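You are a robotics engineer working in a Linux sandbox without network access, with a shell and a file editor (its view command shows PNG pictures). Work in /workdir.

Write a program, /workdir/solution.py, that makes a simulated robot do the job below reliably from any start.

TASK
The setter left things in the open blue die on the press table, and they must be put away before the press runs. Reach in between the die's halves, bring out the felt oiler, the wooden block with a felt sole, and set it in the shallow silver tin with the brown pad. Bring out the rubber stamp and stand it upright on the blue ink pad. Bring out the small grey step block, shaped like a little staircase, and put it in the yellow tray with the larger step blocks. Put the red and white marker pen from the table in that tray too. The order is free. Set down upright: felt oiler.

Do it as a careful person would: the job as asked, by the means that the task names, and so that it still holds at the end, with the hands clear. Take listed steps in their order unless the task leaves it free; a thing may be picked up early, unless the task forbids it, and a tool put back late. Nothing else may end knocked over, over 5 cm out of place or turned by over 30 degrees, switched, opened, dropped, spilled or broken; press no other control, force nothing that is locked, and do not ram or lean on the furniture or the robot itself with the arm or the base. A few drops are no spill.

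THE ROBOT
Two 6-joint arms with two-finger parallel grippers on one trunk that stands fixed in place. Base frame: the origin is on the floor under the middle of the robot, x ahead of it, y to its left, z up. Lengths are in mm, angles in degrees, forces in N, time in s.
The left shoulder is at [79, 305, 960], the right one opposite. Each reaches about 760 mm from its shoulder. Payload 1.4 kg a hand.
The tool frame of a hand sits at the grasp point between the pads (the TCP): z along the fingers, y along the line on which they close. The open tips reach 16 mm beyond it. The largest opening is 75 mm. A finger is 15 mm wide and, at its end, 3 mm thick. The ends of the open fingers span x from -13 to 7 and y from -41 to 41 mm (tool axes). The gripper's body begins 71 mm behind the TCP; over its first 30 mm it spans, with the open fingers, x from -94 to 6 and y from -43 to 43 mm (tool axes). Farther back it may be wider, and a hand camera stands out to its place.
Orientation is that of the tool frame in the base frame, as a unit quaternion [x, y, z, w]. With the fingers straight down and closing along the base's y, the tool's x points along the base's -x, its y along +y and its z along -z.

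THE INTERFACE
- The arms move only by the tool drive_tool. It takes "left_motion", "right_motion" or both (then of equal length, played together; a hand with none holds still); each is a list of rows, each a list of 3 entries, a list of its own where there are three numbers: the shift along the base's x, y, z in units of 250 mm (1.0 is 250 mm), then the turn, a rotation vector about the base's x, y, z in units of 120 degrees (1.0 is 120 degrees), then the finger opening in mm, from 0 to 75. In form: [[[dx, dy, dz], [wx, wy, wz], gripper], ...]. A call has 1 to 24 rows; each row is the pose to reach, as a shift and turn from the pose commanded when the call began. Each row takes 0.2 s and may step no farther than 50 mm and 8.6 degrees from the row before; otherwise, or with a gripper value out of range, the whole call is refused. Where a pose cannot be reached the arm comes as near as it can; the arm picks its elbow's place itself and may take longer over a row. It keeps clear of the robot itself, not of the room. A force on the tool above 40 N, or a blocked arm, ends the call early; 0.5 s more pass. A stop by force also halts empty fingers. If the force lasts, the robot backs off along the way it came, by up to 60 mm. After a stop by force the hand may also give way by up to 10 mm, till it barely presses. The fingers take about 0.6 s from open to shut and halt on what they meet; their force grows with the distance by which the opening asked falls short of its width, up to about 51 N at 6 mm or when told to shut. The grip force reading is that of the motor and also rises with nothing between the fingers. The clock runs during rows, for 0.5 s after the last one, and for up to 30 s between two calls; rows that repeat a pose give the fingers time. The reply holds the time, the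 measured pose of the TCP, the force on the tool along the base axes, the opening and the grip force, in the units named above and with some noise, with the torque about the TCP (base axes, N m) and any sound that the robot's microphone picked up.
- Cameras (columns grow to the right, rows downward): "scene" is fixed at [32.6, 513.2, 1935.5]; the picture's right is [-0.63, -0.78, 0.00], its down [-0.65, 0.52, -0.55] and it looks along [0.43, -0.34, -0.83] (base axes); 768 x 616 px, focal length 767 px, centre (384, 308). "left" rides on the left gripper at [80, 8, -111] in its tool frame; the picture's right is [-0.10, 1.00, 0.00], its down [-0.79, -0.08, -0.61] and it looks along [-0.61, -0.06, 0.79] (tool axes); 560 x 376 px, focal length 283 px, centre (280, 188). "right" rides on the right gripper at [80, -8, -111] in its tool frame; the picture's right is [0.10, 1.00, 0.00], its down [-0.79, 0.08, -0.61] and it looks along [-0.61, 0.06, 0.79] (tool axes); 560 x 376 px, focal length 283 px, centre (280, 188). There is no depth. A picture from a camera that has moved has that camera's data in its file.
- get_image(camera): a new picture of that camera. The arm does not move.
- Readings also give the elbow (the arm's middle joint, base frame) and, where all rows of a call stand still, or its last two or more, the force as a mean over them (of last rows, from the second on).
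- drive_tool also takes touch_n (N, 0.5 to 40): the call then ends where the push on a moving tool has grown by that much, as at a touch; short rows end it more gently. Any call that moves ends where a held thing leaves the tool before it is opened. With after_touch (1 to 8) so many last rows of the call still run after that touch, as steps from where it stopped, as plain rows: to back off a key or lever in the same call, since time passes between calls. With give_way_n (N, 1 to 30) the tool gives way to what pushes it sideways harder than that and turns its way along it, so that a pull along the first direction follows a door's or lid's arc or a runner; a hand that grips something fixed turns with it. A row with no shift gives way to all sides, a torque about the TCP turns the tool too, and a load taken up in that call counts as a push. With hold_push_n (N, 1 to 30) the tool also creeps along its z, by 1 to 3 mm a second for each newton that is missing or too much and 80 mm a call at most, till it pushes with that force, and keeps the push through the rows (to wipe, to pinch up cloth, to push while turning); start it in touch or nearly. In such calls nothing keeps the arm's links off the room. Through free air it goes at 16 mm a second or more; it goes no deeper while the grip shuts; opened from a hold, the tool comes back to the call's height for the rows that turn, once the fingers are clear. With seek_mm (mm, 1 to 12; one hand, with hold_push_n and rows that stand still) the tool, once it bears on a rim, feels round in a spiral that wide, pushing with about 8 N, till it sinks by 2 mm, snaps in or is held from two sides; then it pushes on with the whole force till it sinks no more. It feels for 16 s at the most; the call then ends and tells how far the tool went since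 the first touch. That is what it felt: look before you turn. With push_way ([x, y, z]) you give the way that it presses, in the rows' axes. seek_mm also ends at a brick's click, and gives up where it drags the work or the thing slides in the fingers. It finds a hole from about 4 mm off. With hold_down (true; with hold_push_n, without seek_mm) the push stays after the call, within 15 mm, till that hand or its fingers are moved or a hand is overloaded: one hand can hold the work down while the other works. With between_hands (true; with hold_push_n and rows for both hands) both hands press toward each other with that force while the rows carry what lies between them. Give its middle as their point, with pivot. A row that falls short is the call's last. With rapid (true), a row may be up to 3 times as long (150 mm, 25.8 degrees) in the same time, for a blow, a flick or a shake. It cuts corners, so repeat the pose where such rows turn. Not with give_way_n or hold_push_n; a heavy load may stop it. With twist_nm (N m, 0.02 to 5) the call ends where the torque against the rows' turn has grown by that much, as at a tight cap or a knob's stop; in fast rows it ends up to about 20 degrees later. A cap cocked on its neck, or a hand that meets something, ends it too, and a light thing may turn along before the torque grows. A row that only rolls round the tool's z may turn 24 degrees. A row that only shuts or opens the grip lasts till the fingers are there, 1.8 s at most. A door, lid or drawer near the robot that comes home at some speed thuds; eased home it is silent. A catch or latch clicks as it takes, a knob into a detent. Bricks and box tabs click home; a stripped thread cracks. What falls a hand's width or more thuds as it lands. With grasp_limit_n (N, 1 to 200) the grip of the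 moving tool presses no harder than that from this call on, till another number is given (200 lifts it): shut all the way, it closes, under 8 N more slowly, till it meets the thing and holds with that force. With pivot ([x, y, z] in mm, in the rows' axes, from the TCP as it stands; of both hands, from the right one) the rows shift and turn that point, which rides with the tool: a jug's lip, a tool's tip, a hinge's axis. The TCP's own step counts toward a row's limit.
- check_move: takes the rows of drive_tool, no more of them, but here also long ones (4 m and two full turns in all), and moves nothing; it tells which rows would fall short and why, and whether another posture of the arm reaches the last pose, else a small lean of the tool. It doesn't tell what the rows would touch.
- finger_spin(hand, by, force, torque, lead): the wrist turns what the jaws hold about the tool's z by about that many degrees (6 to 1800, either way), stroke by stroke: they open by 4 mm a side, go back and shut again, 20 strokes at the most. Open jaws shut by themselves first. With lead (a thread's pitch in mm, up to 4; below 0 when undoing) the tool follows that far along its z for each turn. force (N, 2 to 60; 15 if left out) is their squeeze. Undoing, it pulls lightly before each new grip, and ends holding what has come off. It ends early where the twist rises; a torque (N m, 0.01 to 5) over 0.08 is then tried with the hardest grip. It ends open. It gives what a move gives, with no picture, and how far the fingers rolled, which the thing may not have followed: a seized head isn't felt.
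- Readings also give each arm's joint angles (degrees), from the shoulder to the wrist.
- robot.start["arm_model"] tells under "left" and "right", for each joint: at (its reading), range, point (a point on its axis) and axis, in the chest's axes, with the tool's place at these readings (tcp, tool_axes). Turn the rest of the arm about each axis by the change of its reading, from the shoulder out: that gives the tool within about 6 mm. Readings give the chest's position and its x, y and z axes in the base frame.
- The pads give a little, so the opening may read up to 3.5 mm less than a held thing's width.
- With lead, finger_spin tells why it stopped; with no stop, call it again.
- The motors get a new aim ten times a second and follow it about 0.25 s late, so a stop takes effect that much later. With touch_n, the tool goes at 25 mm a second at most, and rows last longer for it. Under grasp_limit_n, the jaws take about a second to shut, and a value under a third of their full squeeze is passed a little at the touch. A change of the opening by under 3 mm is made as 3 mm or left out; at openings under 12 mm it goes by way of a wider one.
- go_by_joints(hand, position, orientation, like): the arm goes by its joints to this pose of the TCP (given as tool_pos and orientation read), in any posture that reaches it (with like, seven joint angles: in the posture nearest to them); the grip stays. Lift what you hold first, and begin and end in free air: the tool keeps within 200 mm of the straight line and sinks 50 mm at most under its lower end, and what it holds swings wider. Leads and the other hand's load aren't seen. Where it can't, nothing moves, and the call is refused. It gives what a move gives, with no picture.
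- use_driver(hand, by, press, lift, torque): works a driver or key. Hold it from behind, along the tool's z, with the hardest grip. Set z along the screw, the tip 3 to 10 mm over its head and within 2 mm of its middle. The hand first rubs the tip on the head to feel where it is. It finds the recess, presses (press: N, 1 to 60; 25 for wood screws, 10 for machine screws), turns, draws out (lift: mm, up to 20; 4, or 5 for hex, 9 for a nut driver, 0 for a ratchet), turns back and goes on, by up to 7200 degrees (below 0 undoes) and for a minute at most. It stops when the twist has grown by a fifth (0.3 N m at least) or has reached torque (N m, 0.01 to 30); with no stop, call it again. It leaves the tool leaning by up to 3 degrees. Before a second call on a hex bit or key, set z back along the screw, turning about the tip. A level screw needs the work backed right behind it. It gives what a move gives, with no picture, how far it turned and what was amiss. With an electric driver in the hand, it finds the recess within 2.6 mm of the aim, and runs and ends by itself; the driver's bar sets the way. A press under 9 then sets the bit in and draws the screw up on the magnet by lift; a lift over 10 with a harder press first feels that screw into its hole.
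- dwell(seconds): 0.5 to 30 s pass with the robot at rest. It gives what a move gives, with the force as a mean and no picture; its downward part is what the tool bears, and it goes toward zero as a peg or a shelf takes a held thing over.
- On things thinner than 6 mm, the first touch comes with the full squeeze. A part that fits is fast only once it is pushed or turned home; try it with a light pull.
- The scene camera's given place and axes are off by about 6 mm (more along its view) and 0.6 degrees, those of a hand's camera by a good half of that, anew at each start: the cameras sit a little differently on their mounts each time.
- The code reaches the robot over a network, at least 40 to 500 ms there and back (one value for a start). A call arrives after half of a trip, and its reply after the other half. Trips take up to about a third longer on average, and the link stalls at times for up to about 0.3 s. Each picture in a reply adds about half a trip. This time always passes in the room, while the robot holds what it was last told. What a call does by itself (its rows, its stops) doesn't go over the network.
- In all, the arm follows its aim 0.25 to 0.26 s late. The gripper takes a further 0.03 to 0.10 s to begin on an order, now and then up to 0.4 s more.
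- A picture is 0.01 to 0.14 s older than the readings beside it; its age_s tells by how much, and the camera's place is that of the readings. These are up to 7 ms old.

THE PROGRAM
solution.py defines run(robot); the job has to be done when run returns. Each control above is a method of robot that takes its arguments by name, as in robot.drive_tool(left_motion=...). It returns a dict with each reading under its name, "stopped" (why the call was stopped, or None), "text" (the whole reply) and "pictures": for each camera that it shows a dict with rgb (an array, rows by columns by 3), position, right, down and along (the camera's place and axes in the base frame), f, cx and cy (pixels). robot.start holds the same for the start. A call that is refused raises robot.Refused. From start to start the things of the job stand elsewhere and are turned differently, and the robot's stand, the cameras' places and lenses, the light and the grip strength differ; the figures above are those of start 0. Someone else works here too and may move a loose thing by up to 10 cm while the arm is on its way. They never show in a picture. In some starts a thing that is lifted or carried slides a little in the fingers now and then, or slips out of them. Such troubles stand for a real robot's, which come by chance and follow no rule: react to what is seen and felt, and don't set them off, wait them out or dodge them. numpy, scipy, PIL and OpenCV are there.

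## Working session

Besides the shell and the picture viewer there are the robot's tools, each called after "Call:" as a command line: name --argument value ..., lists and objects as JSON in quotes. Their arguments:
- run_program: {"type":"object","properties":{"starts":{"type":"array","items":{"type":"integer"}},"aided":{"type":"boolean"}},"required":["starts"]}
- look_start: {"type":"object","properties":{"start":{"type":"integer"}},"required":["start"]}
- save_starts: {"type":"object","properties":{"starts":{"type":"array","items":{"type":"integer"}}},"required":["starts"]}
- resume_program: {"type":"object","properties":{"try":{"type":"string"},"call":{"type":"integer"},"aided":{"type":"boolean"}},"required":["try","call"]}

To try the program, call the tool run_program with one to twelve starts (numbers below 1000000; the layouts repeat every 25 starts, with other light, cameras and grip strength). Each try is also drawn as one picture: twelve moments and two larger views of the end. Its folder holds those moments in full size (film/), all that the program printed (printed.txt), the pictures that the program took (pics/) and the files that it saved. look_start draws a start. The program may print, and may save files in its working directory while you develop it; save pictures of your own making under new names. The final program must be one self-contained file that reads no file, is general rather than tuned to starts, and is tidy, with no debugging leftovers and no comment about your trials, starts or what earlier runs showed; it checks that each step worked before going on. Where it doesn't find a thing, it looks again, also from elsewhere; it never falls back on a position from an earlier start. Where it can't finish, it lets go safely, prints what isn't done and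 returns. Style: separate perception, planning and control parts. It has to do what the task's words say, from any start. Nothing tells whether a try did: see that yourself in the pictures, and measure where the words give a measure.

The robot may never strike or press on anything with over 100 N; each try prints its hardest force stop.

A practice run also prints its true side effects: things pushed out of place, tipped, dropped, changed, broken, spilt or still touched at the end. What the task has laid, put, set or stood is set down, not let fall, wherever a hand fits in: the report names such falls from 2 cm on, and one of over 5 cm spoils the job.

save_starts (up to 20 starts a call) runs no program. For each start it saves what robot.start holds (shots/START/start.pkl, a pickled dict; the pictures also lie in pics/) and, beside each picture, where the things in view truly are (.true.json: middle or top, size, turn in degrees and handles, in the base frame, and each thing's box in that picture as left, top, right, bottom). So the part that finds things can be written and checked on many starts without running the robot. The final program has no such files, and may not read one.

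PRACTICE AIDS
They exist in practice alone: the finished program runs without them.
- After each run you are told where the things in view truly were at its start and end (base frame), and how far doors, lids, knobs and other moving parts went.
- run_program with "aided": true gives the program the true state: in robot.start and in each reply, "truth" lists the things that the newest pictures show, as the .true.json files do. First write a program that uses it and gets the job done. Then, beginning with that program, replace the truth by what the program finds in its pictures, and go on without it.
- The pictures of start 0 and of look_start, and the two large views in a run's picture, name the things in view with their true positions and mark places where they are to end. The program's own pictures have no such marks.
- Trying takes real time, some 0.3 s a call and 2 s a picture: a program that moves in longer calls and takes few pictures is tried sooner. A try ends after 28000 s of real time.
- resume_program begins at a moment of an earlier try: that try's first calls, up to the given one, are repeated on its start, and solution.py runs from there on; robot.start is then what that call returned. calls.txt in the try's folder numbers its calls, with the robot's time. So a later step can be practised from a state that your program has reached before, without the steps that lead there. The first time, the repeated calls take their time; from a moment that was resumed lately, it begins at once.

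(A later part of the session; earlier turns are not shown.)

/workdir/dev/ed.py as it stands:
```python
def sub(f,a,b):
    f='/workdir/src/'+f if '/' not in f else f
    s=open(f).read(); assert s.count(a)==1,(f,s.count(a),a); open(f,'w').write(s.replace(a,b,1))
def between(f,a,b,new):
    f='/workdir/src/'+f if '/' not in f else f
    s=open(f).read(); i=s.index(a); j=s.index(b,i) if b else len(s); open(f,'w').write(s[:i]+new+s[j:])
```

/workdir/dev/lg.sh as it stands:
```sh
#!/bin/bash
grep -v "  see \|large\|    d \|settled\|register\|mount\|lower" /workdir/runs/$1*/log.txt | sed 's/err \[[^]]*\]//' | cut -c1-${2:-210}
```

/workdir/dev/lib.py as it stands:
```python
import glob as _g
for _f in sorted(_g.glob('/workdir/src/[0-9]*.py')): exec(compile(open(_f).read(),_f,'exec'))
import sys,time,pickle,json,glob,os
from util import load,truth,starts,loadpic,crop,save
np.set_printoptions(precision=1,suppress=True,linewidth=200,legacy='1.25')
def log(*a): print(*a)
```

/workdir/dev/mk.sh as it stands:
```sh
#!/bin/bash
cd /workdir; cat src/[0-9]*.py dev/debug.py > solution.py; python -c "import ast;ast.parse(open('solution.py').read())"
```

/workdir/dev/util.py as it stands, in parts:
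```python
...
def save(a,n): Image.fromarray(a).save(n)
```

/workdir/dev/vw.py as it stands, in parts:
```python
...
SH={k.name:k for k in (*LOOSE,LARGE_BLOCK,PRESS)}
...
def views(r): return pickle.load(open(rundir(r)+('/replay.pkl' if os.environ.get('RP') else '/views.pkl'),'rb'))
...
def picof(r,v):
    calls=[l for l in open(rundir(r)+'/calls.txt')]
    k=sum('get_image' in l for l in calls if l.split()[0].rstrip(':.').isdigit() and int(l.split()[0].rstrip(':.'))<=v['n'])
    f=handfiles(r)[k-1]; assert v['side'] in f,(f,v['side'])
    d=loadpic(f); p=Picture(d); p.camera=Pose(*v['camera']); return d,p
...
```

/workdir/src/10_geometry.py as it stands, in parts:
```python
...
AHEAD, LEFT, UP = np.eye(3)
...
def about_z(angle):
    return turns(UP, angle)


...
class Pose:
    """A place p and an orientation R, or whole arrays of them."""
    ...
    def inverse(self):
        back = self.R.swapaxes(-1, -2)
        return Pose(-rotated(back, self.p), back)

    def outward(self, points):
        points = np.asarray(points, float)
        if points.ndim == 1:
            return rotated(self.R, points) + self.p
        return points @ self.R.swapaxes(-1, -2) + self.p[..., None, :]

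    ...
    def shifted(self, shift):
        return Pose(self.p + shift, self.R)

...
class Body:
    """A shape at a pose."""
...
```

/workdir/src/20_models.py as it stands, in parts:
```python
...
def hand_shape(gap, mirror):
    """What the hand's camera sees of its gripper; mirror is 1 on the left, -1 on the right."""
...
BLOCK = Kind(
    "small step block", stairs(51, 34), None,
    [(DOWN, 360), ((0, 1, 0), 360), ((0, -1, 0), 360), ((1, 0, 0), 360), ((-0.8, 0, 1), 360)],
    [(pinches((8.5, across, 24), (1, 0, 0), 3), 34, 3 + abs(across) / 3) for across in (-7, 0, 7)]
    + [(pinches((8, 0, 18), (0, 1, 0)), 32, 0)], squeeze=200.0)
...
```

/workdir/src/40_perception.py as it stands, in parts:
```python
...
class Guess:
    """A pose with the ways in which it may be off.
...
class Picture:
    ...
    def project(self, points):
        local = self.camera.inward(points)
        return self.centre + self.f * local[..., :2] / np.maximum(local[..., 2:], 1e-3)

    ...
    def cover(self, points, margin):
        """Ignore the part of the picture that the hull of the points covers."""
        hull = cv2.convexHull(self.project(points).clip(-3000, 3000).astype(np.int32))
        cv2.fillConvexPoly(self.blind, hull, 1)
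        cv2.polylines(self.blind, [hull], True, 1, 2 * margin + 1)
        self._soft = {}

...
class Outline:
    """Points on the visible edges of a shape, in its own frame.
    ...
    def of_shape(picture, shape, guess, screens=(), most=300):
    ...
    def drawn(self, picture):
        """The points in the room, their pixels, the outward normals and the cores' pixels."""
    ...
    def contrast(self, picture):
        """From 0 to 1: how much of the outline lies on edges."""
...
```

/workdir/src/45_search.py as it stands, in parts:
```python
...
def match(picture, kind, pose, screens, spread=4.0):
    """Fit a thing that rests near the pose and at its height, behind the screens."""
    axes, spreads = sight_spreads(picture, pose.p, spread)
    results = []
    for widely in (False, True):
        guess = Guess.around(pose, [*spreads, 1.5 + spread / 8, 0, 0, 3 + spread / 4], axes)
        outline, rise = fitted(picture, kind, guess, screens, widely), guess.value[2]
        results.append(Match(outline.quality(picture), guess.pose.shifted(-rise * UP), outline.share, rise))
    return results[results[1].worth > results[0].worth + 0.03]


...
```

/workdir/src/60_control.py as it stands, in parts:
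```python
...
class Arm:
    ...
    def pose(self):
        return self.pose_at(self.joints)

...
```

```bash
cd /workdir/dev; export OMP_NUM_THREADS=1 OPENBLAS_NUM_THREADS=1; python - <<'EOF'
from ed import *
sub('45_search.py','''    return results[results[1].worth > results[0].worth + 0.03]
''','''    near, far = results
    return far if far.worth > near.worth + 0.03 else near
''')
EOF
bash mk.sh; (timeout 500 python rp.py 13:0 q > o1.txt 2>&1 &) ; timeout 500 python rp.py 13:7 q 2>&1 | cut -c1-220 ; sleep 3; cat o1.txt; python -m pyflakes ../solution.py
```

```text
marker pen 3 missed 0 median [4.  5.9 0.3] p90 [5.2 6.1 0.9] max [5.6 6.2 1.1]
small step block 10 missed 1 median [2.  0.3 1.1] p90 [7.6 3.6 5.2] max [21.9 14.3  7.7]
felt oiler 7 missed 0 median [2.8 2.7 1.9] p90 [7.  6.3 4.1] max [7.1 7.8 5.5]
rubber stamp 5 missed 0 median [1.1 2.2 1.8] p90 [3.3 4.6 3.2] max [3.9 4.7 3.3]
marker pen 3 missed 0 median [0.4 0.7 0.4] p90 [4.3 2.1 0.6] max [5.3 2.4 0.7]
small step block 4 missed 0 median [2.3 2.3 0.9] p90 [3.4 3.4 1.4] max [3.6 3.7 1.5]
felt oiler 5 missed 0 median [4.  1.  0.8] p90 [7.2 1.7 1.1] max [9.1 2.  1.1]
rubber stamp 8 missed 0 median [1.9 0.9 1.3] p90 [4.5 2.5 2.5] max [7.7 4.2 3.4]
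python3.13: No module named pyflakes
```

Call:
run_program --starts '[2,11,15,18]' --aided true

```text
start 2: the program ran to its end; ended at 418 s after 179 calls; force stops 0; side effects: none; picture: runs/015_start2/film.png
truly, at the start (base frame, mm): felt oiler middle [687.0, 230.0, 1133.0], turned -90.0 degrees; oil tin top [381.0, 268.0, 904.0], turned -173.0 degrees; rubber stamp middle [690.0, 130.0, 1149.0], turned -90.0 degrees; ink pad top [382.0, 136.0, 914.0], turned -180.0 degrees; small step block middle [690.0, 20.0, 1127.0], turned -90.0 degrees; parts tray middle [400.0, -100.0, 937.0], turned -90.0 degrees; marker pen middle [536.0, 87.0, 909.0], turned 128.0 degrees; oil pad tin middle [381.0, 268.0, 908.0], turned -173.0 degrees; ink pad middle [382.0, 100.0, 908.0], turned -180.0 degrees; large step block middle [350.0, -138.0, 924.0], turned -91.0 degrees; clamp nut middle [612.0, 472.0, 946.0], turned -90.0 degrees; front die strap middle [612.0, 490.0, 928.0], turned -90.0 degrees; large step block middle [430.0, -138.0, 924.0], turned -83.0 degrees; large step block middle [350.0, -63.0, 924.0], turned -95.0 degrees; large step block middle [430.0, -63.0, 924.0], turned -81.0 degrees; front heel block middle [612.0, 555.0, 909.0], turned -90.0 degrees
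truly, at the end (base frame, mm): felt oiler middle [385.0, 267.0, 935.0], turned -173.0 degrees; rubber stamp middle [387.0, 132.0, 953.0], turned -177.0 degrees; ink pad top [382.0, 136.0, 914.0], turned 180.0 degrees; small step block middle [475.0, -78.0, 920.0], turned -71.0 degrees; parts tray middle [400.0, -100.0, 937.0], turned -90.0 degrees; marker pen middle [398.0, -102.0, 913.0], turned 90.0 degrees; oil pad tin middle [381.0, 268.0, 908.0], turned -173.0 degrees
truly, parts that move: die lifter pad slides from 0 (shut) to 52 (open) mm: -0 at the start, -0 to -0 on the way, -0 at the end
RESULT marker pen True
Setback: the small step block lies otherwise than was planned for.
Setback: the small step block lies otherwise than was planned for.
RESULT small step block True
RESULT felt oiler True
RESULT rubber stamp True
All four things are put away.
cpu 86.80317999399999 real 603.53093791008

start 11: the program ran to its end; ended at 817 s after 152 calls; force stops 0; side effects: none; picture: runs/015_start11/film.png
truly, at the start (base frame, mm): felt oiler middle [687.0, 30.0, 1133.0], turned -90.0 degrees; oil tin top [390.0, 100.0, 904.0], turned -90.0 degrees; rubber stamp middle [690.0, -70.0, 1149.0], turned -90.0 degrees; ink pad top [398.0, -78.0, 914.0], turned 79.0 degrees; small step block middle [690.0, -180.0, 1127.0], turned -90.0 degrees; parts tray middle [410.0, -263.0, 937.0], turned -77.0 degrees; marker pen middle [486.0, 100.0, 909.0], turned -83.0 degrees; large step block middle [370.0, -311.0, 924.0], turned -78.0 degrees; oil pad tin middle [390.0, 100.0, 908.0], turned -90.0 degrees; large step block middle [353.0, -238.0, 924.0], turned -82.0 degrees; large step block middle [448.0, -293.0, 924.0], turned -70.0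 degrees; clamp nut middle [612.0, 272.0, 946.0], turned -90.0 degrees; large step block middle [431.0, -220.0, 924.0], turned -68.0 degrees; front die strap middle [612.0, 290.0, 928.0], turned -90.0 degrees; front heel block middle [612.0, 355.0, 909.0], turned -90.0 degrees; ink pad middle [362.0, -71.0, 908.0], turned 79.0 degrees
truly, at the end (base frame, mm): felt oiler middle [687.0, 30.0, 1133.0], turned -90.0 degrees; oil tin top [390.0, 100.0, 904.0], turned -90.0 degrees; rubber stamp middle [690.0, -70.0, 1149.0], turned -90.0 degrees; ink pad top [398.0, -78.0, 914.0], turned 79.0 degrees; small step block middle [378.0, -400.0, 916.0], turned -163.0 degrees; parts tray middle [410.0, -263.0, 937.0], turned -77.0 degrees; marker pen middle [482.0, -252.0, 912.0], turned -76.0 degrees; large step block middle [353.0, -238.0, 924.0], turned -82.0 degrees; large step block middle [423.0, -221.0, 924.0], turned -77.0 degrees; large step block middle [370.0, -311.0, 924.0], turned -78.0 degrees; large step block middle [448.0, -293.0, 924.0], turned -70.0 degrees; ink pad middle [362.0, -71.0, 908.0], turned 79.0 degrees; oil pad tin middle [390.0, 100.0, 908.0], turned -90.0 degrees
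truly, parts that move: die lifter pad slides from 0 (shut) to 52 (open) mm: -0 at the start, -0 to -0 on the way, -0 at the end
RESULT marker pen True
Setback: the small step block is not where it was.
Setback: the small step block is not where it was.
 1787, in locate
    if not any(certain(self.look_at(place, kind)) for place in tour):
           ~~~^^^^^^^^^^^^^^^^^^^^^^^^^^^^^^^^^^^^^^^^^^^^^^^^^^^^^^
  File "solution.py", line 1787, in <genexpr>
    if not any(certain(self.look_at(place, kind)) for place in tour):
                       ~~~~~~~~~~~~^^^^^^^^^^^^^
  File "solution.py", line 1763, in look_at
    self.go(arm, pose)
    ~~~~~~~^^^^^^^^^^^
  File "solution.py", line 1734, in go
    self.travel(arm, arm.joints_for(pose))
    ~~~~~~~~~~~^^^^^^^^^^^^^^^^^^^^^^^^^^^
  File "solution.py", line 1723, in travel
    arm.follow(path, 0.7 if arm.held else 1.0)
    ~~~~~~~~~~^^^^^^^^^^^^^^^^^^^^^^^^^^^^^^^^
  File "solution.py", line 1622, in follow
    if not self._drive(*poses[0].offset(poses[1:]), **options):
           ~~~~~~~~~~~^^^^^^^^^^^^^^^^^^^^^^^^^^^^^^^^^^^^^^^^
  File "solution.py", line 1594, in _drive
    reply = self.robot.drive_tool(**{f"{self.side}_motion": rows}, **options)
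  File "solution.py", line 2053, in call
    reply = getattr(s.r, name)(**kw); _S["n"] += 1
    return self._answer()
           ~~~~~~~~~~~~^^
    nap()
    ~~~^^
       ~~~~~~~~~~~~~^^^^^^^^^^^^^^^^^^^^
  File "solution.py", line 2060, in _alarm
    def _alarm(*a): raise _Late()
                    ^^^^^^^^^^^^^
<run_path>._Late

cpu 619.077332541 real 1500.0072312355042

start 15: the program ran to its end; ended at 396 s after 178 calls; force stops 0; side effects: none; picture: runs/015_start15/film.png
truly, at the start (base frame, mm): felt oiler middle [687.0, 130.0, 1133.0], turned -90.0 degrees; oil tin top [406.0, 199.0, 904.0], turned 80.0 degrees; rubber stamp middle [690.0, 30.0, 1149.0], turned -90.0 degrees; ink pad top [408.0, 27.0, 914.0], turned 93.0 degrees; small step block middle [690.0, -80.0, 1127.0], turned -90.0 degrees; parts tray middle [400.0, -200.0, 937.0], turned -90.0 degrees; marker pen middle [508.0, -1.0, 909.0], turned 92.0 degrees; oil pad tin middle [406.0, 199.0, 908.0], turned 80.0 degrees; large step block middle [350.0, -238.0, 924.0], turned -91.0 degrees; ink pad middle [372.0, 25.0, 908.0], turned 93.0 degrees; large step block middle [430.0, -238.0, 924.0], turned -83.0 degrees; clamp nut middle [612.0, 372.0, 946.0], turned -90.0 degrees; large step block middle [350.0, -163.0, 924.0], turned -95.0 degrees; front die strap middle [612.0, 390.0, 928.0], turned -90.0 degrees; front heel block middle [612.0, 455.0, 909.0], turned -90.0 degrees; large step block middle [430.0, -163.0, 924.0], turned -81.0 degrees
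truly, at the end (base frame, mm): felt oiler middle [408.0, 198.0, 935.0], turned -100.0 degrees; rubber stamp middle [412.0, 27.0, 953.0], turned -89.0 degrees; ink pad top [408.0, 27.0, 914.0], turned 93.0 degrees; small step block middle [467.0, -198.0, 921.0], turned -90.0 degrees; parts tray middle [400.0, -200.0, 937.0], turned -90.0 degrees; marker pen middle [395.0, -204.0, 913.0], turned 91.0 degrees; large step block middle [350.0, -238.0, 924.0], turned -91.0 degrees
truly, parts that move: die lifter pad slides from 0 (shut) to 52 (open) mm: -0 at the start, -0 to -0 on the way, -0 at the end
RESULT marker pen True
RESULT small step block True
RESULT felt oiler True
RESULT rubber stamp True
All four things are put away.
cpu 86.152222885 real 571.0032200813293

start 18: the program ran to its end; ended at 501 s after 204 calls; force stops 0; side effects: none; picture: runs/015_start18/film.png
truly, at the start (base frame, mm): felt oiler middle [687.0, 180.0, 1133.0], turned -90.0 degrees; oil tin top [404.0, 218.0, 904.0], turned -94.0 degrees; rubber stamp middle [690.0, 80.0, 1149.0], turned -90.0 degrees; ink pad top [354.0, 80.0, 914.0], turned -90.0 degrees; small step block middle [690.0, -30.0, 1127.0], turned -90.0 degrees; parts tray middle [400.0, -150.0, 937.0], turned -90.0 degrees; marker pen middle [512.0, 107.0, 909.0], turned -113.0 degrees; oil pad tin middle [404.0, 218.0, 908.0], turned -94.0 degrees; ink pad middle [390.0, 80.0, 908.0], turned -90.0 degrees; large step block middle [350.0, -188.0, 924.0], turned -91.0 degrees; clamp nut middle [612.0, 422.0, 946.0], turned -90.0 degrees; large step block middle [430.0, -188.0, 924.0], turned -83.0 degrees; front die strap middle [612.0, 440.0, 928.0], turned -90.0 degrees; large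 step block middle [350.0, -113.0, 924.0], turned -95.0 degrees; front heel block middle [612.0, 505.0, 909.0], turned -90.0 degrees; large step block middle [430.0, -113.0, 924.0], turned -81.0 degrees
truly, at the end (base frame, mm): felt oiler middle [405.0, 216.0, 935.0], turned -94.0 degrees; oil tin top [404.0, 218.0, 904.0], turned -94.0 degrees; rubber stamp middle [356.0, 77.0, 953.0], turned -92.0 degrees; ink pad top [354.0, 80.0, 914.0], turned -90.0 degrees; small step block middle [484.0, -143.0, 920.0], turned -79.0 degrees; parts tray middle [400.0, -150.0, 937.0], turned -90.0 degrees; marker pen middle [391.0, -144.0, 914.0], turned 97.0 degrees; large step block middle [350.0, -187.0, 924.0], turned -91.0 degrees
truly, parts that move: die lifter pad slides from 0 (shut) to 52 (open) mm: -0 at the start, -0 to -0 on the way, -0 at the end
Setback: the fingers missed the marker pen.
Setback: the marker pen lies otherwise than was planned for.
RESULT marker pen True
RESULT small step block True
RESULT felt oiler True
RESULT rubber stamp True
All four things are put away.
cpu 98.840733081 real 748.2292833328247
```

```bash
cd /workdir/dev; for s in 2 11; do ./lg.sh 015_start$s/ 170 2>/dev/null| grep -v "view\|0.0 0.0" ; echo; done; ls ../runs | tail -5
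```

```text
014_start2
015_start11
015_start15
015_start18
015_start2
```

```bash
cd /workdir/dev; ./lg.sh 015_start11 200 | head -70; grep -n "" ../runs/015_start11/log.txt | sed -n '/gap 3[0-9].[0-9] 34/,+22p' | cut -c1-200 | head -40
```

```text
[10 14s]   miss yellow tray 0.0 0.0
[10 14s]   miss ink pad 0.0 0.0
[10 14s]   miss oil tin 0.0 0.0
[10 14s]   miss marker pen 0.0 0.0
[10 14s]   miss felt oiler 0.0 0.0
[10 14s]   miss rubber stamp 0.0 0.0
[10 14s] PLAN marker pen 0 right 29.0 [ 483.2 -253.6  907.1] [ 42.9  47.2  55.7  43.9  76.4 -55.9] [ 11.3  22.7  89.5  56.3 119.5  87. ]
[14 47s]   view right True  [('tin', [-1.0, -10.0, 1.0]), ('pen', [0.0, -9.0, 1.0])]
[17 50s]   view right True  [('tin', [2.0, -10.0, 1.0]), ('pen', [3.0, -10.0, 1.0])]
[26 66s]   grip marker pen tool [482.1  95.9 923.9] true (array([486., 100., 909.]), -83.0, 0) force [1.9 0.9 6.5]
[27 68s]   gap 15.6 18
[31 75s]   placing 10 22.5 [ 408.  -272.2  906.5] 0 [ 11.   14.7 100.8  63.2 120.3  86.8]
[36 96s]   grip 0.87 0.77 1 [-1.9  0.4  3.9] [ 0.3 -0.6  0.5]
[36 96s]   view right True  [('tray', [4.0, -6.0, 2.0])]
[36 96s]   placing 10 36.9 [ 488.2 -252.5  906. ] 0 [  -0.6   17.9   98.1   51.7   56.6 -105.3]
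[40 116s]   grip 0.86 0.77 1 [-0.3  0.1  0.8] [ 0.  -0.1  0. ]
[40 116s]   view right True  [('tray', [7.0, -6.0, 2.0]), ('oiler', [-0.0, -7.0, 0.0])]
[40 116s]   placing 10 25.1 [ 491.1 -251.2  906. ] 0 [  -0.2   18.5   97.4   52.    56.7 -105.8]
[48 136s]   release marker pen tool [ 489.4 -248.8  922.1] true (array([ 491., -249.,  913.]), -76.0, 4) force [-4.6  0.1  2.3]
[52 143s]   view right False  [('tray', [9.0, -5.0, 2.0]), ('tin', [5.0, -7.0, 1.0]), ('pen', [5.0, -9.0, 3.0])]
[52 143s] RESULT marker pen True
[55 152s]   miss small step block 0.0 0.0
[55 152s]   view right True  [('oiler', [8.0, 1.0, 0.0]), ('block', [2.0, -6.0, 0.0])]
[58 165s]   view right True  [('oiler', [9.0, 1.0, 0.0]), ('block', [2.0, -7.0, 0.0])]
[58 165s] PLAN small step block 0 right 33.6 [ 389.  -250.5  920.8] [ 13.3  25.2  80.2 -12.4 101.6   0.6] [ 9.1 19.  92.3 61.7 89.5 -4.1]
[61 170s]   view right True  [('oiler', [1.0, -4.0, 0.0]), ('block', [-0.0, -7.0, 0.0])]
[64 174s]   view right True  [('block', [-0.0, -6.0, 0.0])]
[71 186s]   grip small step block tool [ 683.4 -195.3 1134.4] true (array([ 690., -180., 1127.]), -90.0, 0) force [-2.8 -0.3  0. ]
[72 188s]   gap 33.8 34
[78 198s]   placing 10 20.3 [ 389.  -250.5  920.8] 0 [ 9.2 18.8 92.6 61.3 89.5 -4.2]
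[82 209s]   grip 0.85 0.99 1 [-2.1  0.3  3. ] [ 0.2 -0.2  0.1]
[82 209s]   view right True  [('tray', [6.0, -4.0, 2.0]), ('pad', [2.0, -12.0, -1.0]), ('pen', [3.0, -5.0, 3.0])]
[82 209s]   placing 21 32.9 [ 394.9 -302.7  920.8] 0 [  1.   18.7  92.   62.4  88.3 -13. ]
[84 215s]   grip 0.77 0.99 1 [-0.3 -0.   0.5] [-0.   0.1 -0.2]
[84 215s]   view right True  [('tray', [5.0, -5.0, 2.0]), ('pad', [2.0, -11.0, -1.0]), ('pen', [2.0, -10.0, 3.0])]
[84 215s]   placing 0 48.5 [ 423.4 -410.9  916. ] 0 [-27.6  12.7 103.   63.4  87.3 106.9]
[88 234s]   grip 0.9 0.99 1 [-0.3  0.   0.2] [ 0.1 -0.6 -0.1]
[88 234s]   view right True  [('tray', [-7.0, -8.0, 2.0])]
[89 234s]   placing 0 48.4 [ 423.4 -410.9  916. ] 0 [-27.9  12.4 103.6  62.7  86.7 106.7]
[93 244s]   release small step block tool [ 401.2 -420.4  928.5] true (array([ 409., -416.,  916.]), 135.0, 91) force [ 1.3 -2.   9.2]
[96 250s] PLAN small step block 1 right 70.6 [ 376.9 -391.8  916. ] [-27.8  12.9 103.5  62.7  87.1 106.9] [-27.2  19.4  95.2  67.5  87.8  47.3]
[98 259s]   view right True  [('tray', [-5.0, -8.0, 2.0]), ('block', [2.0, -7.0, 0.0])]
[100 263s]   view right True  [('tray', [-6.0, -8.0, 2.0]), ('block', [2.0, -6.0, 0.0])]
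[103 270s]   grip small step block tool [ 399.5 -422.5  923.6] true (array([ 409., -416.,  916.]), 135.0, 90) force [-0.6 -0.1  2.2]
[104 271s]   gap 33.8 34
[107 277s]   placing 0 19.5 [ 376.9 -391.8  916. ] 0 [-27.1  19.9  95.   67.2  87.8  47.6]
[109 283s]   grip 0.9 1.0 2 [-2.   0.6 -3.6] [-0.2  0.3  0.4]
[109 283s]   view right True  [('tray', [-6.0, -13.0, 2.0])]
[110 283s]   placing 0 22.2 [ 376.9 -391.8  916. ] 0 [-26.7  19.6  96.1  66.4  88.1  47.6]
[114 294s]   release small step block tool [ 375.2 -416.5  920.8] true (array([ 378., -400.,  916.]), -165.0, 90) force [ 5.2 -5.5  8.4]
[117 300s] PLAN small step block 0 right 37.9 [ 392.6 -293.3  921. ] [-19.8   9.3 106.4  55.5 102.2  53.7] [  2.   12.5 101.8  51.   86.9 -11.7]
[119 303s]   miss small step block 0.62 0.67
[119 303s]   view right True  [('tray', [-2.0, -12.0, 2.0])]
[119 303s] SETBACK the small step block is not where it was
[122 339s]   miss small step block 0.0 0.0
[122 339s]   view right True  [('tray', [5.0, -12.0, 2.0]), ('pen', [1.0, -9.0, 3.0])]
[124 374s]   miss small step block 0.0 0.0
[126 408s]   miss small step block 0.0 0.0
[126 408s]   view right True  [('tray', [8.0, -10.0, 2.0]), ('pen', [3.0, -8.0, 3.0])]
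[128 441s]   miss small step block 0.0 0.0
[128 441s]   view right True  [('tray', [8.0, -9.0, 2.0]), ('pen', [2.0, -5.0, 3.0])]
[130 474s]   miss small step block 0.0 0.0
[130 474s]   view right True  []
[132 508s]   miss small step block 0.0 0.0
[132 508s]   view right True  [('tray', [5.0, -3.0, 2.0]), ('pad', [7.0, -5.0, -1.0]), ('tin', [7.0, -1.0, 1.0]), ('pen', [1.0, -9.0, 3.0]), ('block', [89.0, 163.0, -3.0])]
[134 541s]   miss small step block 0.47 0.73
[134 541s]   view right True  [('tray', [6.0, -4.0, 2.0]), ('pad', [6.0, -8.0, -1.0]), ('tin', [1.0, -8.0, 1.0]), ('pen', [3.0, -9.0, 3.0]), ('block', [70.0, 315.0, 15.0])]
[134 541s] PLAN small step block 0 right 35.5 [ 404.3 -288.1  905. ] [ 29.5  33.5  70.9  65.9  78.5 -49.5] [  4.5  13.3 101.4  63.  104.8  80.7]
[136 574s]   miss small step block 0.3 1.0
[136 574s]   view right True  [('pad', [-2.0, -11.0, -1.0]), ('tin', [-2.0, -9.0, 1.0])]
147:[72 188s]   gap 33.8 34
148:[73 189s]     d r 6 [ 683.2 -195.  1136.7] 88 F [5.  1.4 1.7] gap 33.8 held [1.5 7.4 0.8] z 1127.0 (-89.0, 1)
149:[74 191s]     d r 6 [ 679.2 -193.9 1137.1] 87 F [ 6.6  1.1 -1.2] gap 33.8 held [1.7 5.3 0.9] z 1127.0 (-89.0, 0)
150:[75 193s]     d r 5 [ 676.7 -195.3 1139.5] 87 F [ 3.5  0.3 -2.9] gap 33.8 held [2.9 6.8 0.4] z 1128.0 (-89.0, 1)
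151:[76 194s]     d r 5 [ 678.  -193.9 1146.9] 89 F [ 2.3 -0.2 -3.8] gap 33.8 held [2.6 5.3 0.9] z 1136.0 (-89.0, 2)
152:[77 196s]     d r 4 [ 678.6 -194.9 1156.5] 90 F [ 1.4  0.5 -4.5] gap 33.8 held [2.5 6.3 0.9] z 1146.0 (-90.0, 3)
153:[78 198s]     d r 8 [ 620.2 -196.7 1173.4] 79 F [ 3.4  0.2 -3.4] gap 33.8 held [1.4 6.1 0.3] z 1163.0 (-90.0, 8)
154:[78 198s]   settled [ 3.4  0.6 -9.3] [-0.4  1.5  0.3]
155:[78 198s]   placing 10 20.3 [ 389.  -250.5  920.8] 0 [ 9.2 18.8 92.6 61.3 89.5 -4.2]
156:[79 203s]     d r 16 [ 496.6 -198.5 1148.3] 50 F [-2.6  0.1 -4.8] gap 33.8 held [-1.1  9.7  1.2] z 1137.0 (-74.0, 38)
157:[80 207s]     d r 16 [ 407.  -252.6 1059.2] 13 F [ 0.4 -0.1 -1.5] gap 33.8 held [-1.9  8.1  3.5] z 1048.0 (-78.0, 74)
158:[81 209s]     d r 6 [ 416.6 -253.  1021.1] 8 F [ 0.3  0.6 -1. ] gap 33.8 held [-2.3  7.7  3.8] z 1010.0 (-78.0, 79)
159:[81 209s]   settled [-2.5 -0.3 -1.7] [-0.4  0.7  0.7]
160:[82 209s]   grip 0.85 0.99 1 [-2.1  0.3  3. ] [ 0.2 -0.2  0.1]
161:[82 209s]   register 0.8 86 [ 0.1 -0.1 -0.1 -0.1  0.3 -0.2 -0.  -1.1 -0.1]
162:[82 209s]   see yellow tray 1.02 0.52
163:[82 209s]   see ink pad 0.85 0.72
164:[82 209s]   see oil tin 0.06 0.03
165:[82 209s]   see marker pen 0.84 0.31
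166:[82 209s]   large 0.0 0.0
167:[82 209s]   view right True err [ 0.3 -0.4  0.6  2.9  1.1  0.8 16.4 -7.1 -1.5] [('tray', [6.0, -4.0, 2.0]), ('pad', [2.0, -12.0, -1.0]), ('pen', [3.0, -5.0, 3.0])]
168:[82 209s]   placing 21 32.9 [ 394.9 -302.7  920.8] 0 [  1.   18.7  92.   62.4  88.3 -13. ]
169:[83 215s]     d r 7 [ 418.2 -307.  1018.5] 7 F [-2.4  0.8 -4.9] gap 33.8 held [ 2.2  9.5 -1.1] z 1009.0 (-77.0, 81)
225:[104 271s]   gap 33.8 34
226:[105 273s]     d r 6 [ 393.6 -421.3  930.3] 2 F [-3.   1.  -3.5] gap 33.8 held [ 2.1 -6.7  1.2] z 923.0 (135.0, 89)
227:[106 275s]     d r 5 [ 399.4 -423.3  938.8] 2 F [-2.3  1.4 -4.3] gap 33.8 held [ 1.6 -6.   0.8] z 932.0 (135.0, 89)
228:[107 277s]     d r 8 [ 399.6 -427.1 1005.5] 3 F [ 0.3  1.9 -4.7] gap 33.8 held [ 1.9 -6.8  1.7] z 998.0 (135.0, 89)
229:[107 277s]   settled [-2.1  2.2  2.3] [ 0.2 -0.4  0.2]
230:[107 277s]   placing 0 19.5 [ 376.9 -391.8  916. ] 0 [-27.1  19.9  95.   67.2  87.8  47.6]
231:[108 283s]     d r 23 [ 376.6 -419.8  986.5] 5 F [-2.3  1.4 -3.9] gap 33.8 held [ 3.6 -0.7  1.3] z 980.0 (-166.0, 92)
232:[108 283s]   settled [-1.2  1.3 -9.6] [-1.7  0.6  0.2]
233:[109 283s]   grip 0.9 1.0 2 [-2.   0.6 -3.6] [-0.2  0.3  0.4]
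234:[109 283s]   register 0.8 99 [-0.1  0.1  0.  -0.1  0.1  0.  -0.  -0.1 -0.2]
235:[109 283s]   see yellow tray 1.04 0.23
236:[109 283s]   see marker pen 0.23 0.16
237:[109 283s]   view right True err [ 0.2 -0.3 -0.1  3.5  0.3  1.3 13.9 -8.1 -0.1] [('tray', [-6.0, -13.0, 2.0])]
238:[110 283s]   see yellow tray 0.97 0.92
239:[110 283s]   see ink pad 0.89 1.0
240:[110 283s]   see oil tin 1.04 1.0
241:[110 283s]   see marker pen 0.95 0.92
```

```bash
cd /workdir/dev; export OMP_NUM_THREADS=1; python vw.py 15:11 52,82,84,98,119,122,126,132,134 3 1 1
```

```text
(no output)
```

View /workdir/dev/a.png

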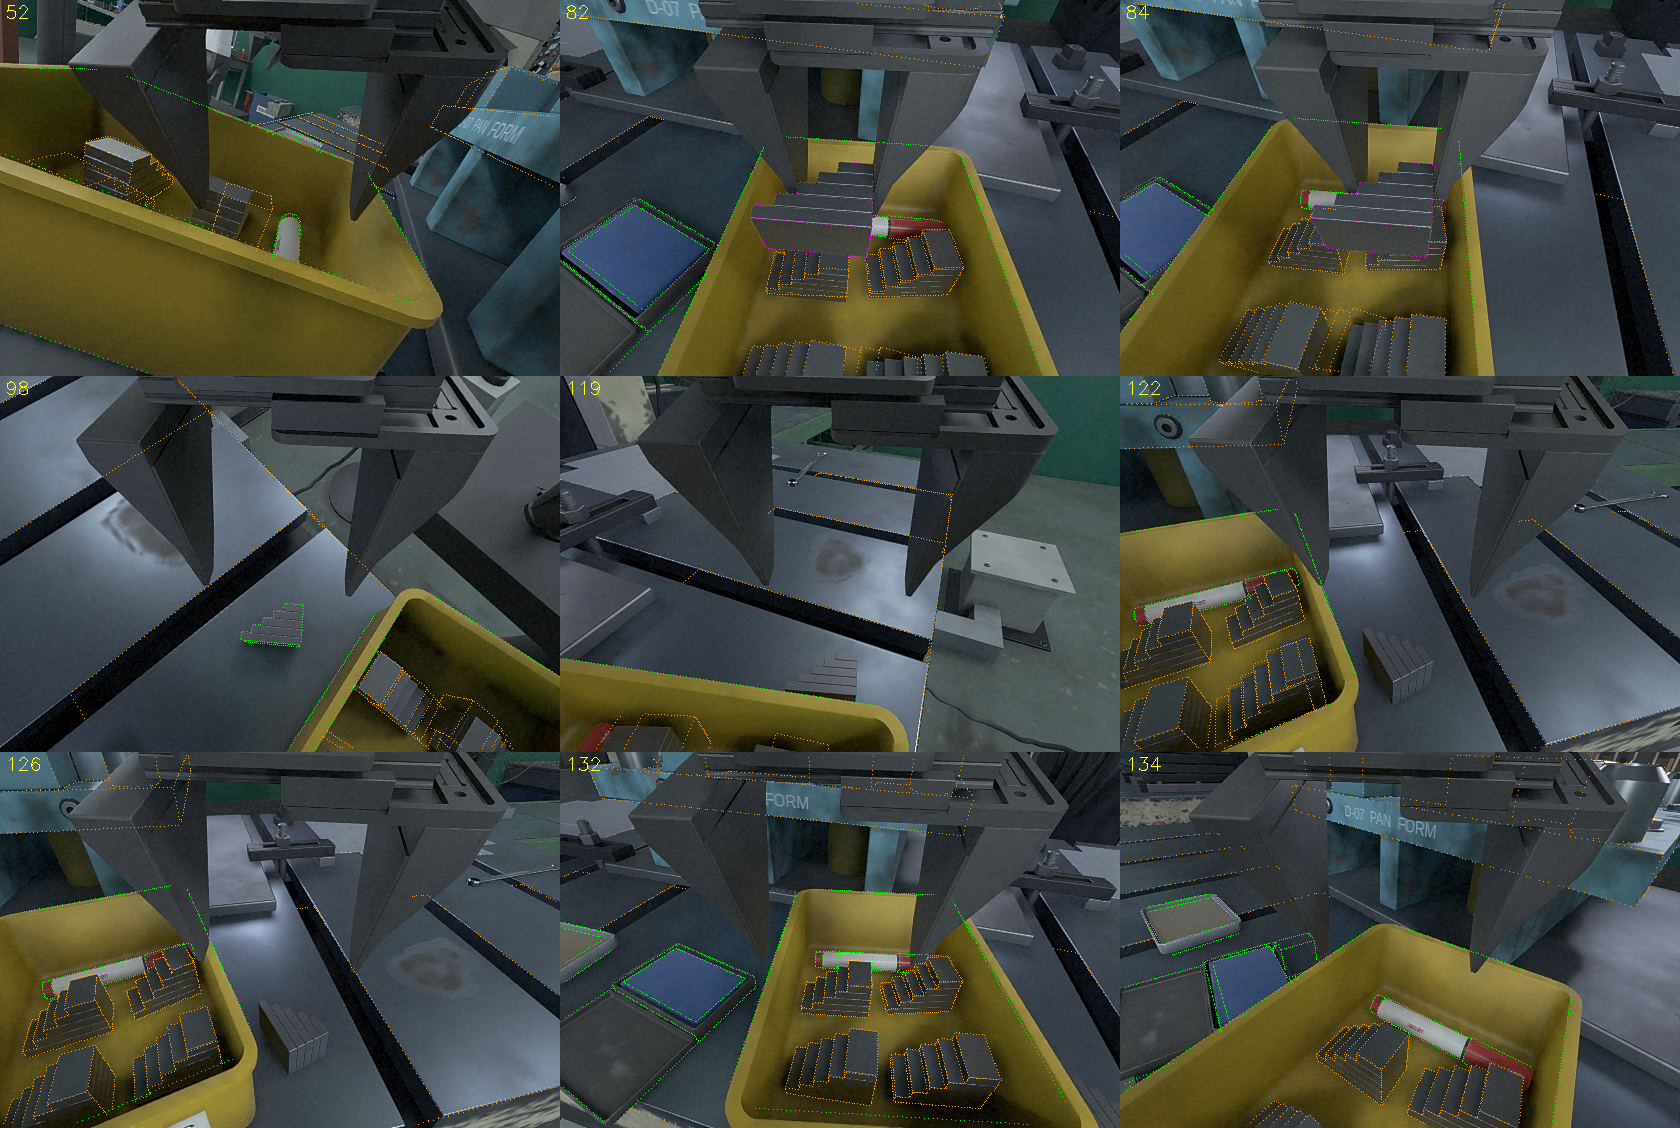

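```bash
cd /workdir/dev; export OMP_NUM_THREADS=1; cat > /tmp/z.py <<'EOF'
from vw import *
r='15:11'; V={v['n']:v for v in views(r)}; ims=[]
k=[b for b in V[100]['bodies'] if b[0]==BLOCK.name][0]; T0=Pose(k[1],k[2]); c=T0.outward(BLOCK.middle)
R=about_z(62)@T0.R; T=Pose(c+(-31,16,0)-R@BLOCK.middle,R)
for n in (98,119,122,126,128):
    v=V[n]; d,p=picof(r,v); 
    hand=Body(hand_shape(v['gap'],-1),p.camera@Pose(*v['mount']).inverse())
    for s in hand.shape.solids: p.cover(hand.pose.outward(s.points),3)
    B=[Body(SH[nm],Pose(pp,R)) for nm,pp,R in v['bodies'] if nm!=BLOCK.name]
    m=match(p,BLOCK,T if n>100 else T0,B,8); o=Outline.of_shape(p,BLOCK,Guess(m.pose.shifted(m.rise*UP)),B)
    print(n,m.quality,m.share,o.contrast(p),len(o),'grain',p.grain,m.pose.p-T.p)
    k=4; col=[]
    for j,a in enumerate((((d['rgb']/255.)**.6*255).astype(np.uint8),np.dstack([np.hypot(*p.layers[:2])*255]*3).astype(np.uint8))):
        a=cv2.resize(a,None,fx=k,fy=k,interpolation=cv2.INTER_CUBIC)
        if j:
            for u in o.drawn(p)[1]: cv2.circle(a,tuple(((u+.5)*k).astype(int)),1,(0,255,0),-1)
        u=(p.project(m.pose.outward(BLOCK.middle))*k).astype(int); col.append(np.pad(a,((400,400),(400,400),(0,0)))[u[1]+220:u[1]+580,u[0]+220:u[0]+580][::-1,::-1])
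    ims.append(np.vstack(col))
save(np.hstack(ims),'a.png')
EOF
python - < /tmp/z.py
```

```text
98 0.7262980998838234 1.0 0.7205283357965653 108 grain 0.043597326 [ 47.8 -20.6   0. ]
119 0.5613384129467996 0.6594202898550725 0.5613384129467996 87 grain 0.047305167 [ 0.4 -0.4  0. ]
122 0.7181714067694254 1.0 0.7210031614050186 157 grain 0.051834032 [ 1.2 -0.9  0. ]
126 0.7468475016885009 1.0 0.7445335077675811 155 grain 0.050925165 [ 1.6 -0.4  0. ]
128 0.0 0.0 0.0 0 grain 0.046036012 [0. 0. 0.]
```

View /workdir/dev/a.png

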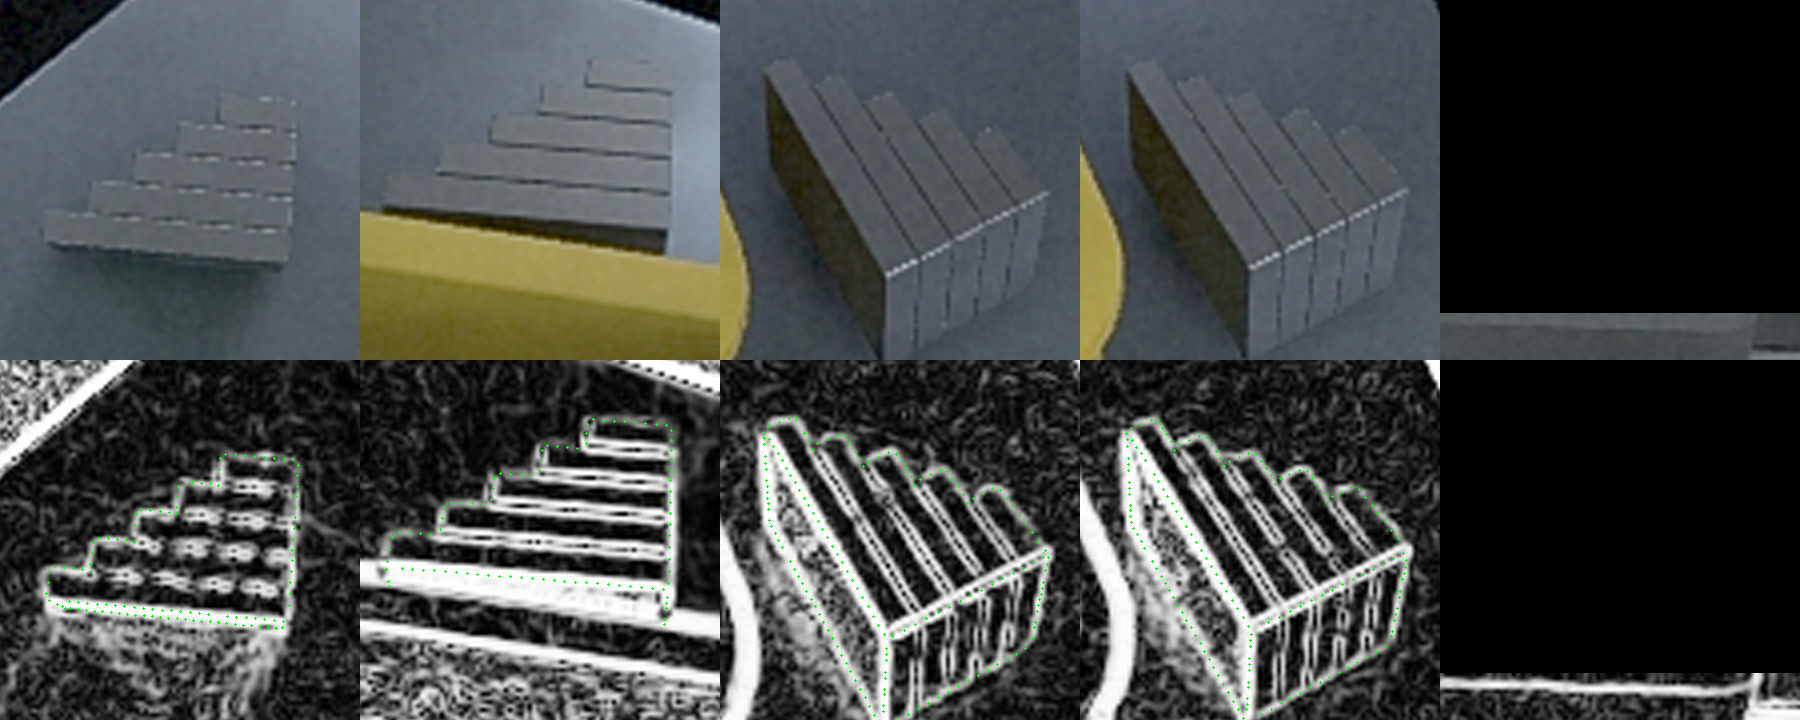

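```bash
cd /workdir/dev; cat bench.py sc.py; grep -c "view" ../runs/015*/log.txt; ./lg.sh 015_start2 200 | sed -n '/RESULT marker/,/RESULT small/p'; ./lg.sh 015_start18 200 | sed -n '1,/RESULT marker/p' | grep -v "0.0 0.0"
```

```text
# perception benchmark on recorded hand views: match from a perturbed true pose
from sc import *
TN={"yellow tray":"parts tray","oil tin":"oil pad tin"}
def truepose(kind,t):
    if t is None or t[2] not in (0,None) and abs(t[2])>3 and kind is not PEN: return None
    R=about_z(t[1]); return Pose(t[0]-R@kind.middle,R)
def cams(runs):
    C=pickle.load(open('cams.pkl','rb')) if os.path.exists('cams.pkl') else {}
    for r in runs:
        V=views(r); st=V[0]['truth']['rubber stamp'][0]; P=Pose([st[0]-90,st[1],900])
        for v in V:
            if (r,v['n']) in C: continue
            _,p,B=scene(r,v['n']); cam=Guess.around(p.camera.shifted(P.p-B[0].pose.p),[5,5,5,1,1,1]); p.camera=cam.pose; q=0
            for stage in (Fit.coarse,Fit.fine):
                o=Outline.of_shape(p,PRESS,Guess(P),B[1:],most=500)
                if len(o)>40: stage(Fit(p,cam,[o])); q=o.quality(p)
            C[r,v['n']]=(np.array(p.camera.p),np.array(p.camera.R),q,np.array(P.p))
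    pickle.dump(C,open('cams.pkl','wb')); return C
def bench(runs,kinds,verbose=1):
    C=cams(runs); rng=np.random.default_rng(0); out={k:[] for k in kinds}
    for r in runs:
        for v in views(r):
            cp,cR,q,Pp=C[r,v['n']]
            if q<.4: continue
            p=None
            for k in kinds:
                if v['held'] and v['held'][0]==k.name: continue
                T=truepose(k,v['truth'].get(TN.get(k.name,k.name)))
                if T is None: continue
                if p is None:
                    _,p,B=scene(r,v['n']); cam=p.camera
                    if v['held']:
                        p.camera=Pose(*v['mount'])
                        for s in SH[v['held'][0]].solids: p.cover(Pose(*v['held'][1:]).outward(s.points),3)
                    p.camera=Pose(cp,cR); B[0]=Body(PRESS,Pose(Pp))
                S=[b for b in B if b.shape is not k and not(k is TRAY and b.shape in(LARGE_BLOCK,PEN,BLOCK))]
                if Outline.of_shape(p,k,Guess(T),S).share<.25 or p.depth(T.p)>450: continue
                m=match(p,k,Pose(T.p+np.r_[rng.normal(size=2)*3,0],about_z(rng.normal()*3)@T.R),S)
                e=m.pose.outward(k.middle)-T.outward(k.middle); ang=np.linalg.norm(T.offset(m.pose)[1])
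                out[k].append((m.quality,m.share,np.linalg.norm(e),ang,r,v['n']))
    for k in kinds:
        a=np.array([o[:4] for o in out[k]])
        if not len(a): continue
        print(k.name,len(a),'q pct10/50',np.percentile(a[:,0],[10,50])*100,'good',(a[:,0]>GOOD).mean().round(2),'err50/90',np.percentile(a[:,2],[50,90]),'ang',np.percentile(a[:,3],[50,90]))
        if verbose: print('   ',[(o[4],o[5],round(o[0],2),round(o[1],2),round(o[2])) for o in out[k] if o[0]<.66 or o[2]>6])
if __name__=='__main__':
    t0=time.time(); bench(eval(sys.argv[1]),eval(sys.argv[2]),*map(int,sys.argv[3:])); print(time.time()-t0)
from vw import *
def scene(r,n):
    v=[v for v in views(r) if v['n']==n][0]; d,p=picof(r,v); M=Pose(*v['mount']); cam=p.camera; p.camera=M
    for s in hand_shape(v['gap'],1 if v['side']=='left' else -1).solids: p.cover(s.points,3)
    p.camera=cam
    return v,p,[Body(SH[n],Pose(pp,R)) for n,pp,R in v['bodies']]
if __name__=='__main__':
  for n in (42,44,49,52):
    v,p,B=scene(11,n); S=[b for b in B if b.shape is not BLOCK]; pl=level_places(S); t0=time.time()
    print(n,p.camera.p,np.array(likely_places(p,BLOCK,pl,S,10)).round().tolist())
    m=match(p,BLOCK,Pose([694,24,1110],about_z(-90)),S); print('  true',m.quality,m.share,m.pose.p)
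    m=search(p,BLOCK,pl,S,BLOCK.rests[:1],10); print('  found',m.quality,m.share,m.pose.p,heading(m.pose.R[:,0]),time.time()-t0)
../runs/015_start11/log.txt:28
../runs/015_start15/log.txt:25
../runs/015_start18/log.txt:27
../runs/015_start2/log.txt:26
[35 93s] RESULT marker pen True
[37 98s]   miss small step block 0.0 0.0
[37 98s]   view left True  [('oiler', [7.0, 3.0, 0.0]), ('stamp', [10.0, 1.0, -0.0]), ('block', [5.0, -0.0, 0.0])]
[37 98s] PLAN small step block 0 right 47.7 [460.  -84.2 918.9] [ 34.   57.1  29.5   3.4 124.    0. ] [ 29.   27.4  82.2  43.4 103.5  24.6]
[43 126s]   view right True  [('oiler', [5.0, 4.0, 0.0]), ('stamp', [3.0, 2.0, -0.0]), ('block', [-21.0, -1.0, 0.0])]
[43 126s] SETBACK the small step block lies otherwise than was planned for
[44 129s] PLAN small step block 0 right 37.8 [460.  -84.2 918.9] [ 35.1  45.2  51.2  -6.4 122.    0. ] [ 29.7  27.5  81.9  43.7 103.8  25.2]
[47 133s]   view right True  [('oiler', [7.0, 5.0, 0.0]), ('stamp', [3.0, 2.0, -0.0]), ('block', [-1.0, 1.0, 0.0])]
[50 137s]   view right True  [('stamp', [4.0, 2.0, -0.0]), ('block', [3.0, 0.0, 0.0])]
[50 137s] SETBACK the small step block lies otherwise than was planned for
[51 140s] PLAN small step block 0 right 43.9 [460.  -84.2 918.9] [ 33.9  53.7  35.9   0.5 121.    0. ] [ 29.7  27.4  82.   43.7 103.8  25.3]
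[55 146s]   view right True  [('oiler', [6.0, 5.0, 0.0]), ('stamp', [2.0, 2.0, -0.0]), ('block', [-10.0, -2.0, 0.0])]
[59 151s]   view right True  [('oiler', [7.0, 6.0, 0.0]), ('stamp', [4.0, 2.0, -0.0]), ('block', [-2.0, -1.0, 0.0])]
[61 156s]   grip small step block tool [ 682.3    9.6 1133.3] true (array([ 690.,   20., 1127.]), -90.0, 0) force [-6.7 -4.4 -2.3]
[62 158s]   gap 33.8 34
[67 167s]   placing 10 24.7 [460.  -84.2 918.9] 0 [ 29.8  27.5  82.2  43.5 104.   25.3]
[71 177s]   grip 0.84 0.99 1 [-1.4  0.6  6.1] [ 0.5 -1.1  0.1]
[71 177s]   view right True  [('tray', [7.0, -3.0, 2.0]), ('oiler', [-0.0, -9.0, 0.0])]
[71 177s]   placing 10 25.1 [468.2 -84.4 918.9] 0 [ 29.3  28.9  78.3  46.8 103.2  25.6]
[74 186s]   release small step block tool [484.8 -92.  934.7] true (array([475., -81., 926.]), -89.0, 61) force [3.8 4.  3.1]
[78 192s]   view right True  [('tray', [7.0, -2.0, 2.0])]
[78 192s] RESULT small step block True
[10 17s] PLAN marker pen 0 right 27.2 [ 382.8 -159.3  906.5] [ 46.5  51.9  48.9  42.  100.1 -29.9] [ 15.4   8.  107.4  51.   62.5 -72.3]
[13 47s]   view right True  [('pad', [2.0, -3.0, -1.0]), ('tin', [-0.0, -6.0, 1.0]), ('pen', [1.0, -7.0, 1.0]), ('oiler', [4.0, -4.0, 0.0])]
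[15 50s]   view right True  [('pad', [2.0, -4.0, -1.0]), ('tin', [-1.0, -6.0, 1.0]), ('pen', [0.0, -7.0, 1.0]), ('oiler', [0.0, -7.0, 0.0])]
[25 67s]   grip marker pen tool [499.6  92.  925.8] true (array([524., 194., 909.]), -120.0, 0) force [-2.5 -0.9  5.9]
[26 70s]   gap 0.6 18
[26 70s] SETBACK the fingers missed the marker pen
[29 77s] PLAN marker pen 0 right 27.8 [ 382.8 -159.3  906.5] [ 47.   53.4  46.2  43.3 100.4 -29.5] [ 16.4   8.4 107.   50.5  62.8 -71.2]
[31 82s]   miss marker pen 0.14 0.84
[31 82s]   view right True  [('pad', [2.0, -4.0, -1.0]), ('tin', [-0.0, -7.0, 1.0]), ('pen', [-0.0, -8.0, 1.0]), ('oiler', [3.0, -6.0, 0.0])]
[31 82s] SETBACK the marker pen lies otherwise than was planned for
[32 87s] PLAN marker pen 0 left 33.9 [ 402.3 -159.4  907.1] [ 21.1  27.9  86.1  45.2 122.2  79.5] [ 53.1  40.7  66.7  36.1  79.8 -38.5]
[37 108s]   view left True  [('tin', [0.0, -8.0, 1.0]), ('pen', [1.0, -7.0, 1.0]), ('oiler', [8.0, -4.0, 0.0])]
[39 112s]   view left True  [('tin', [-1.0, -7.0, 1.0]), ('pen', [-1.0, -8.0, 1.0])]
[47 127s]   grip marker pen tool [515.5 177.7 920.6] true (array([524., 194., 909.]), -120.0, 0) force [ 0.5 -2.8  8. ]
[48 129s]   gap 15.7 18
[51 135s]   placing 10 33.4 [ 396.9 -159.3  906.5] -4 [ 49.6  42.9  64.3  39.2  67.9 -35.7]
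[56 153s]   grip 0.78 0.92 2 [-0.9 -0.3  2.9] [0.3 0.5 0.4]
[56 153s]   view left True  [('tray', [-13.0, -13.0, 2.0])]
[56 153s]   placing 21 22.4 [ 383.2 -162.5  907.1] 0 [ 54.   37.   74.5  31.8  78.8 -37.6]
[66 178s]   release marker pen tool [ 382.7 -152.8  922.3] true (array([ 399., -151.,  916.]), 91.0, 31) force [-0.2  0.   3.5]
[70 184s]   view left False  [('tray', [0.0, -18.0, 2.0])]
[70 184s] RESULT marker pen True
```

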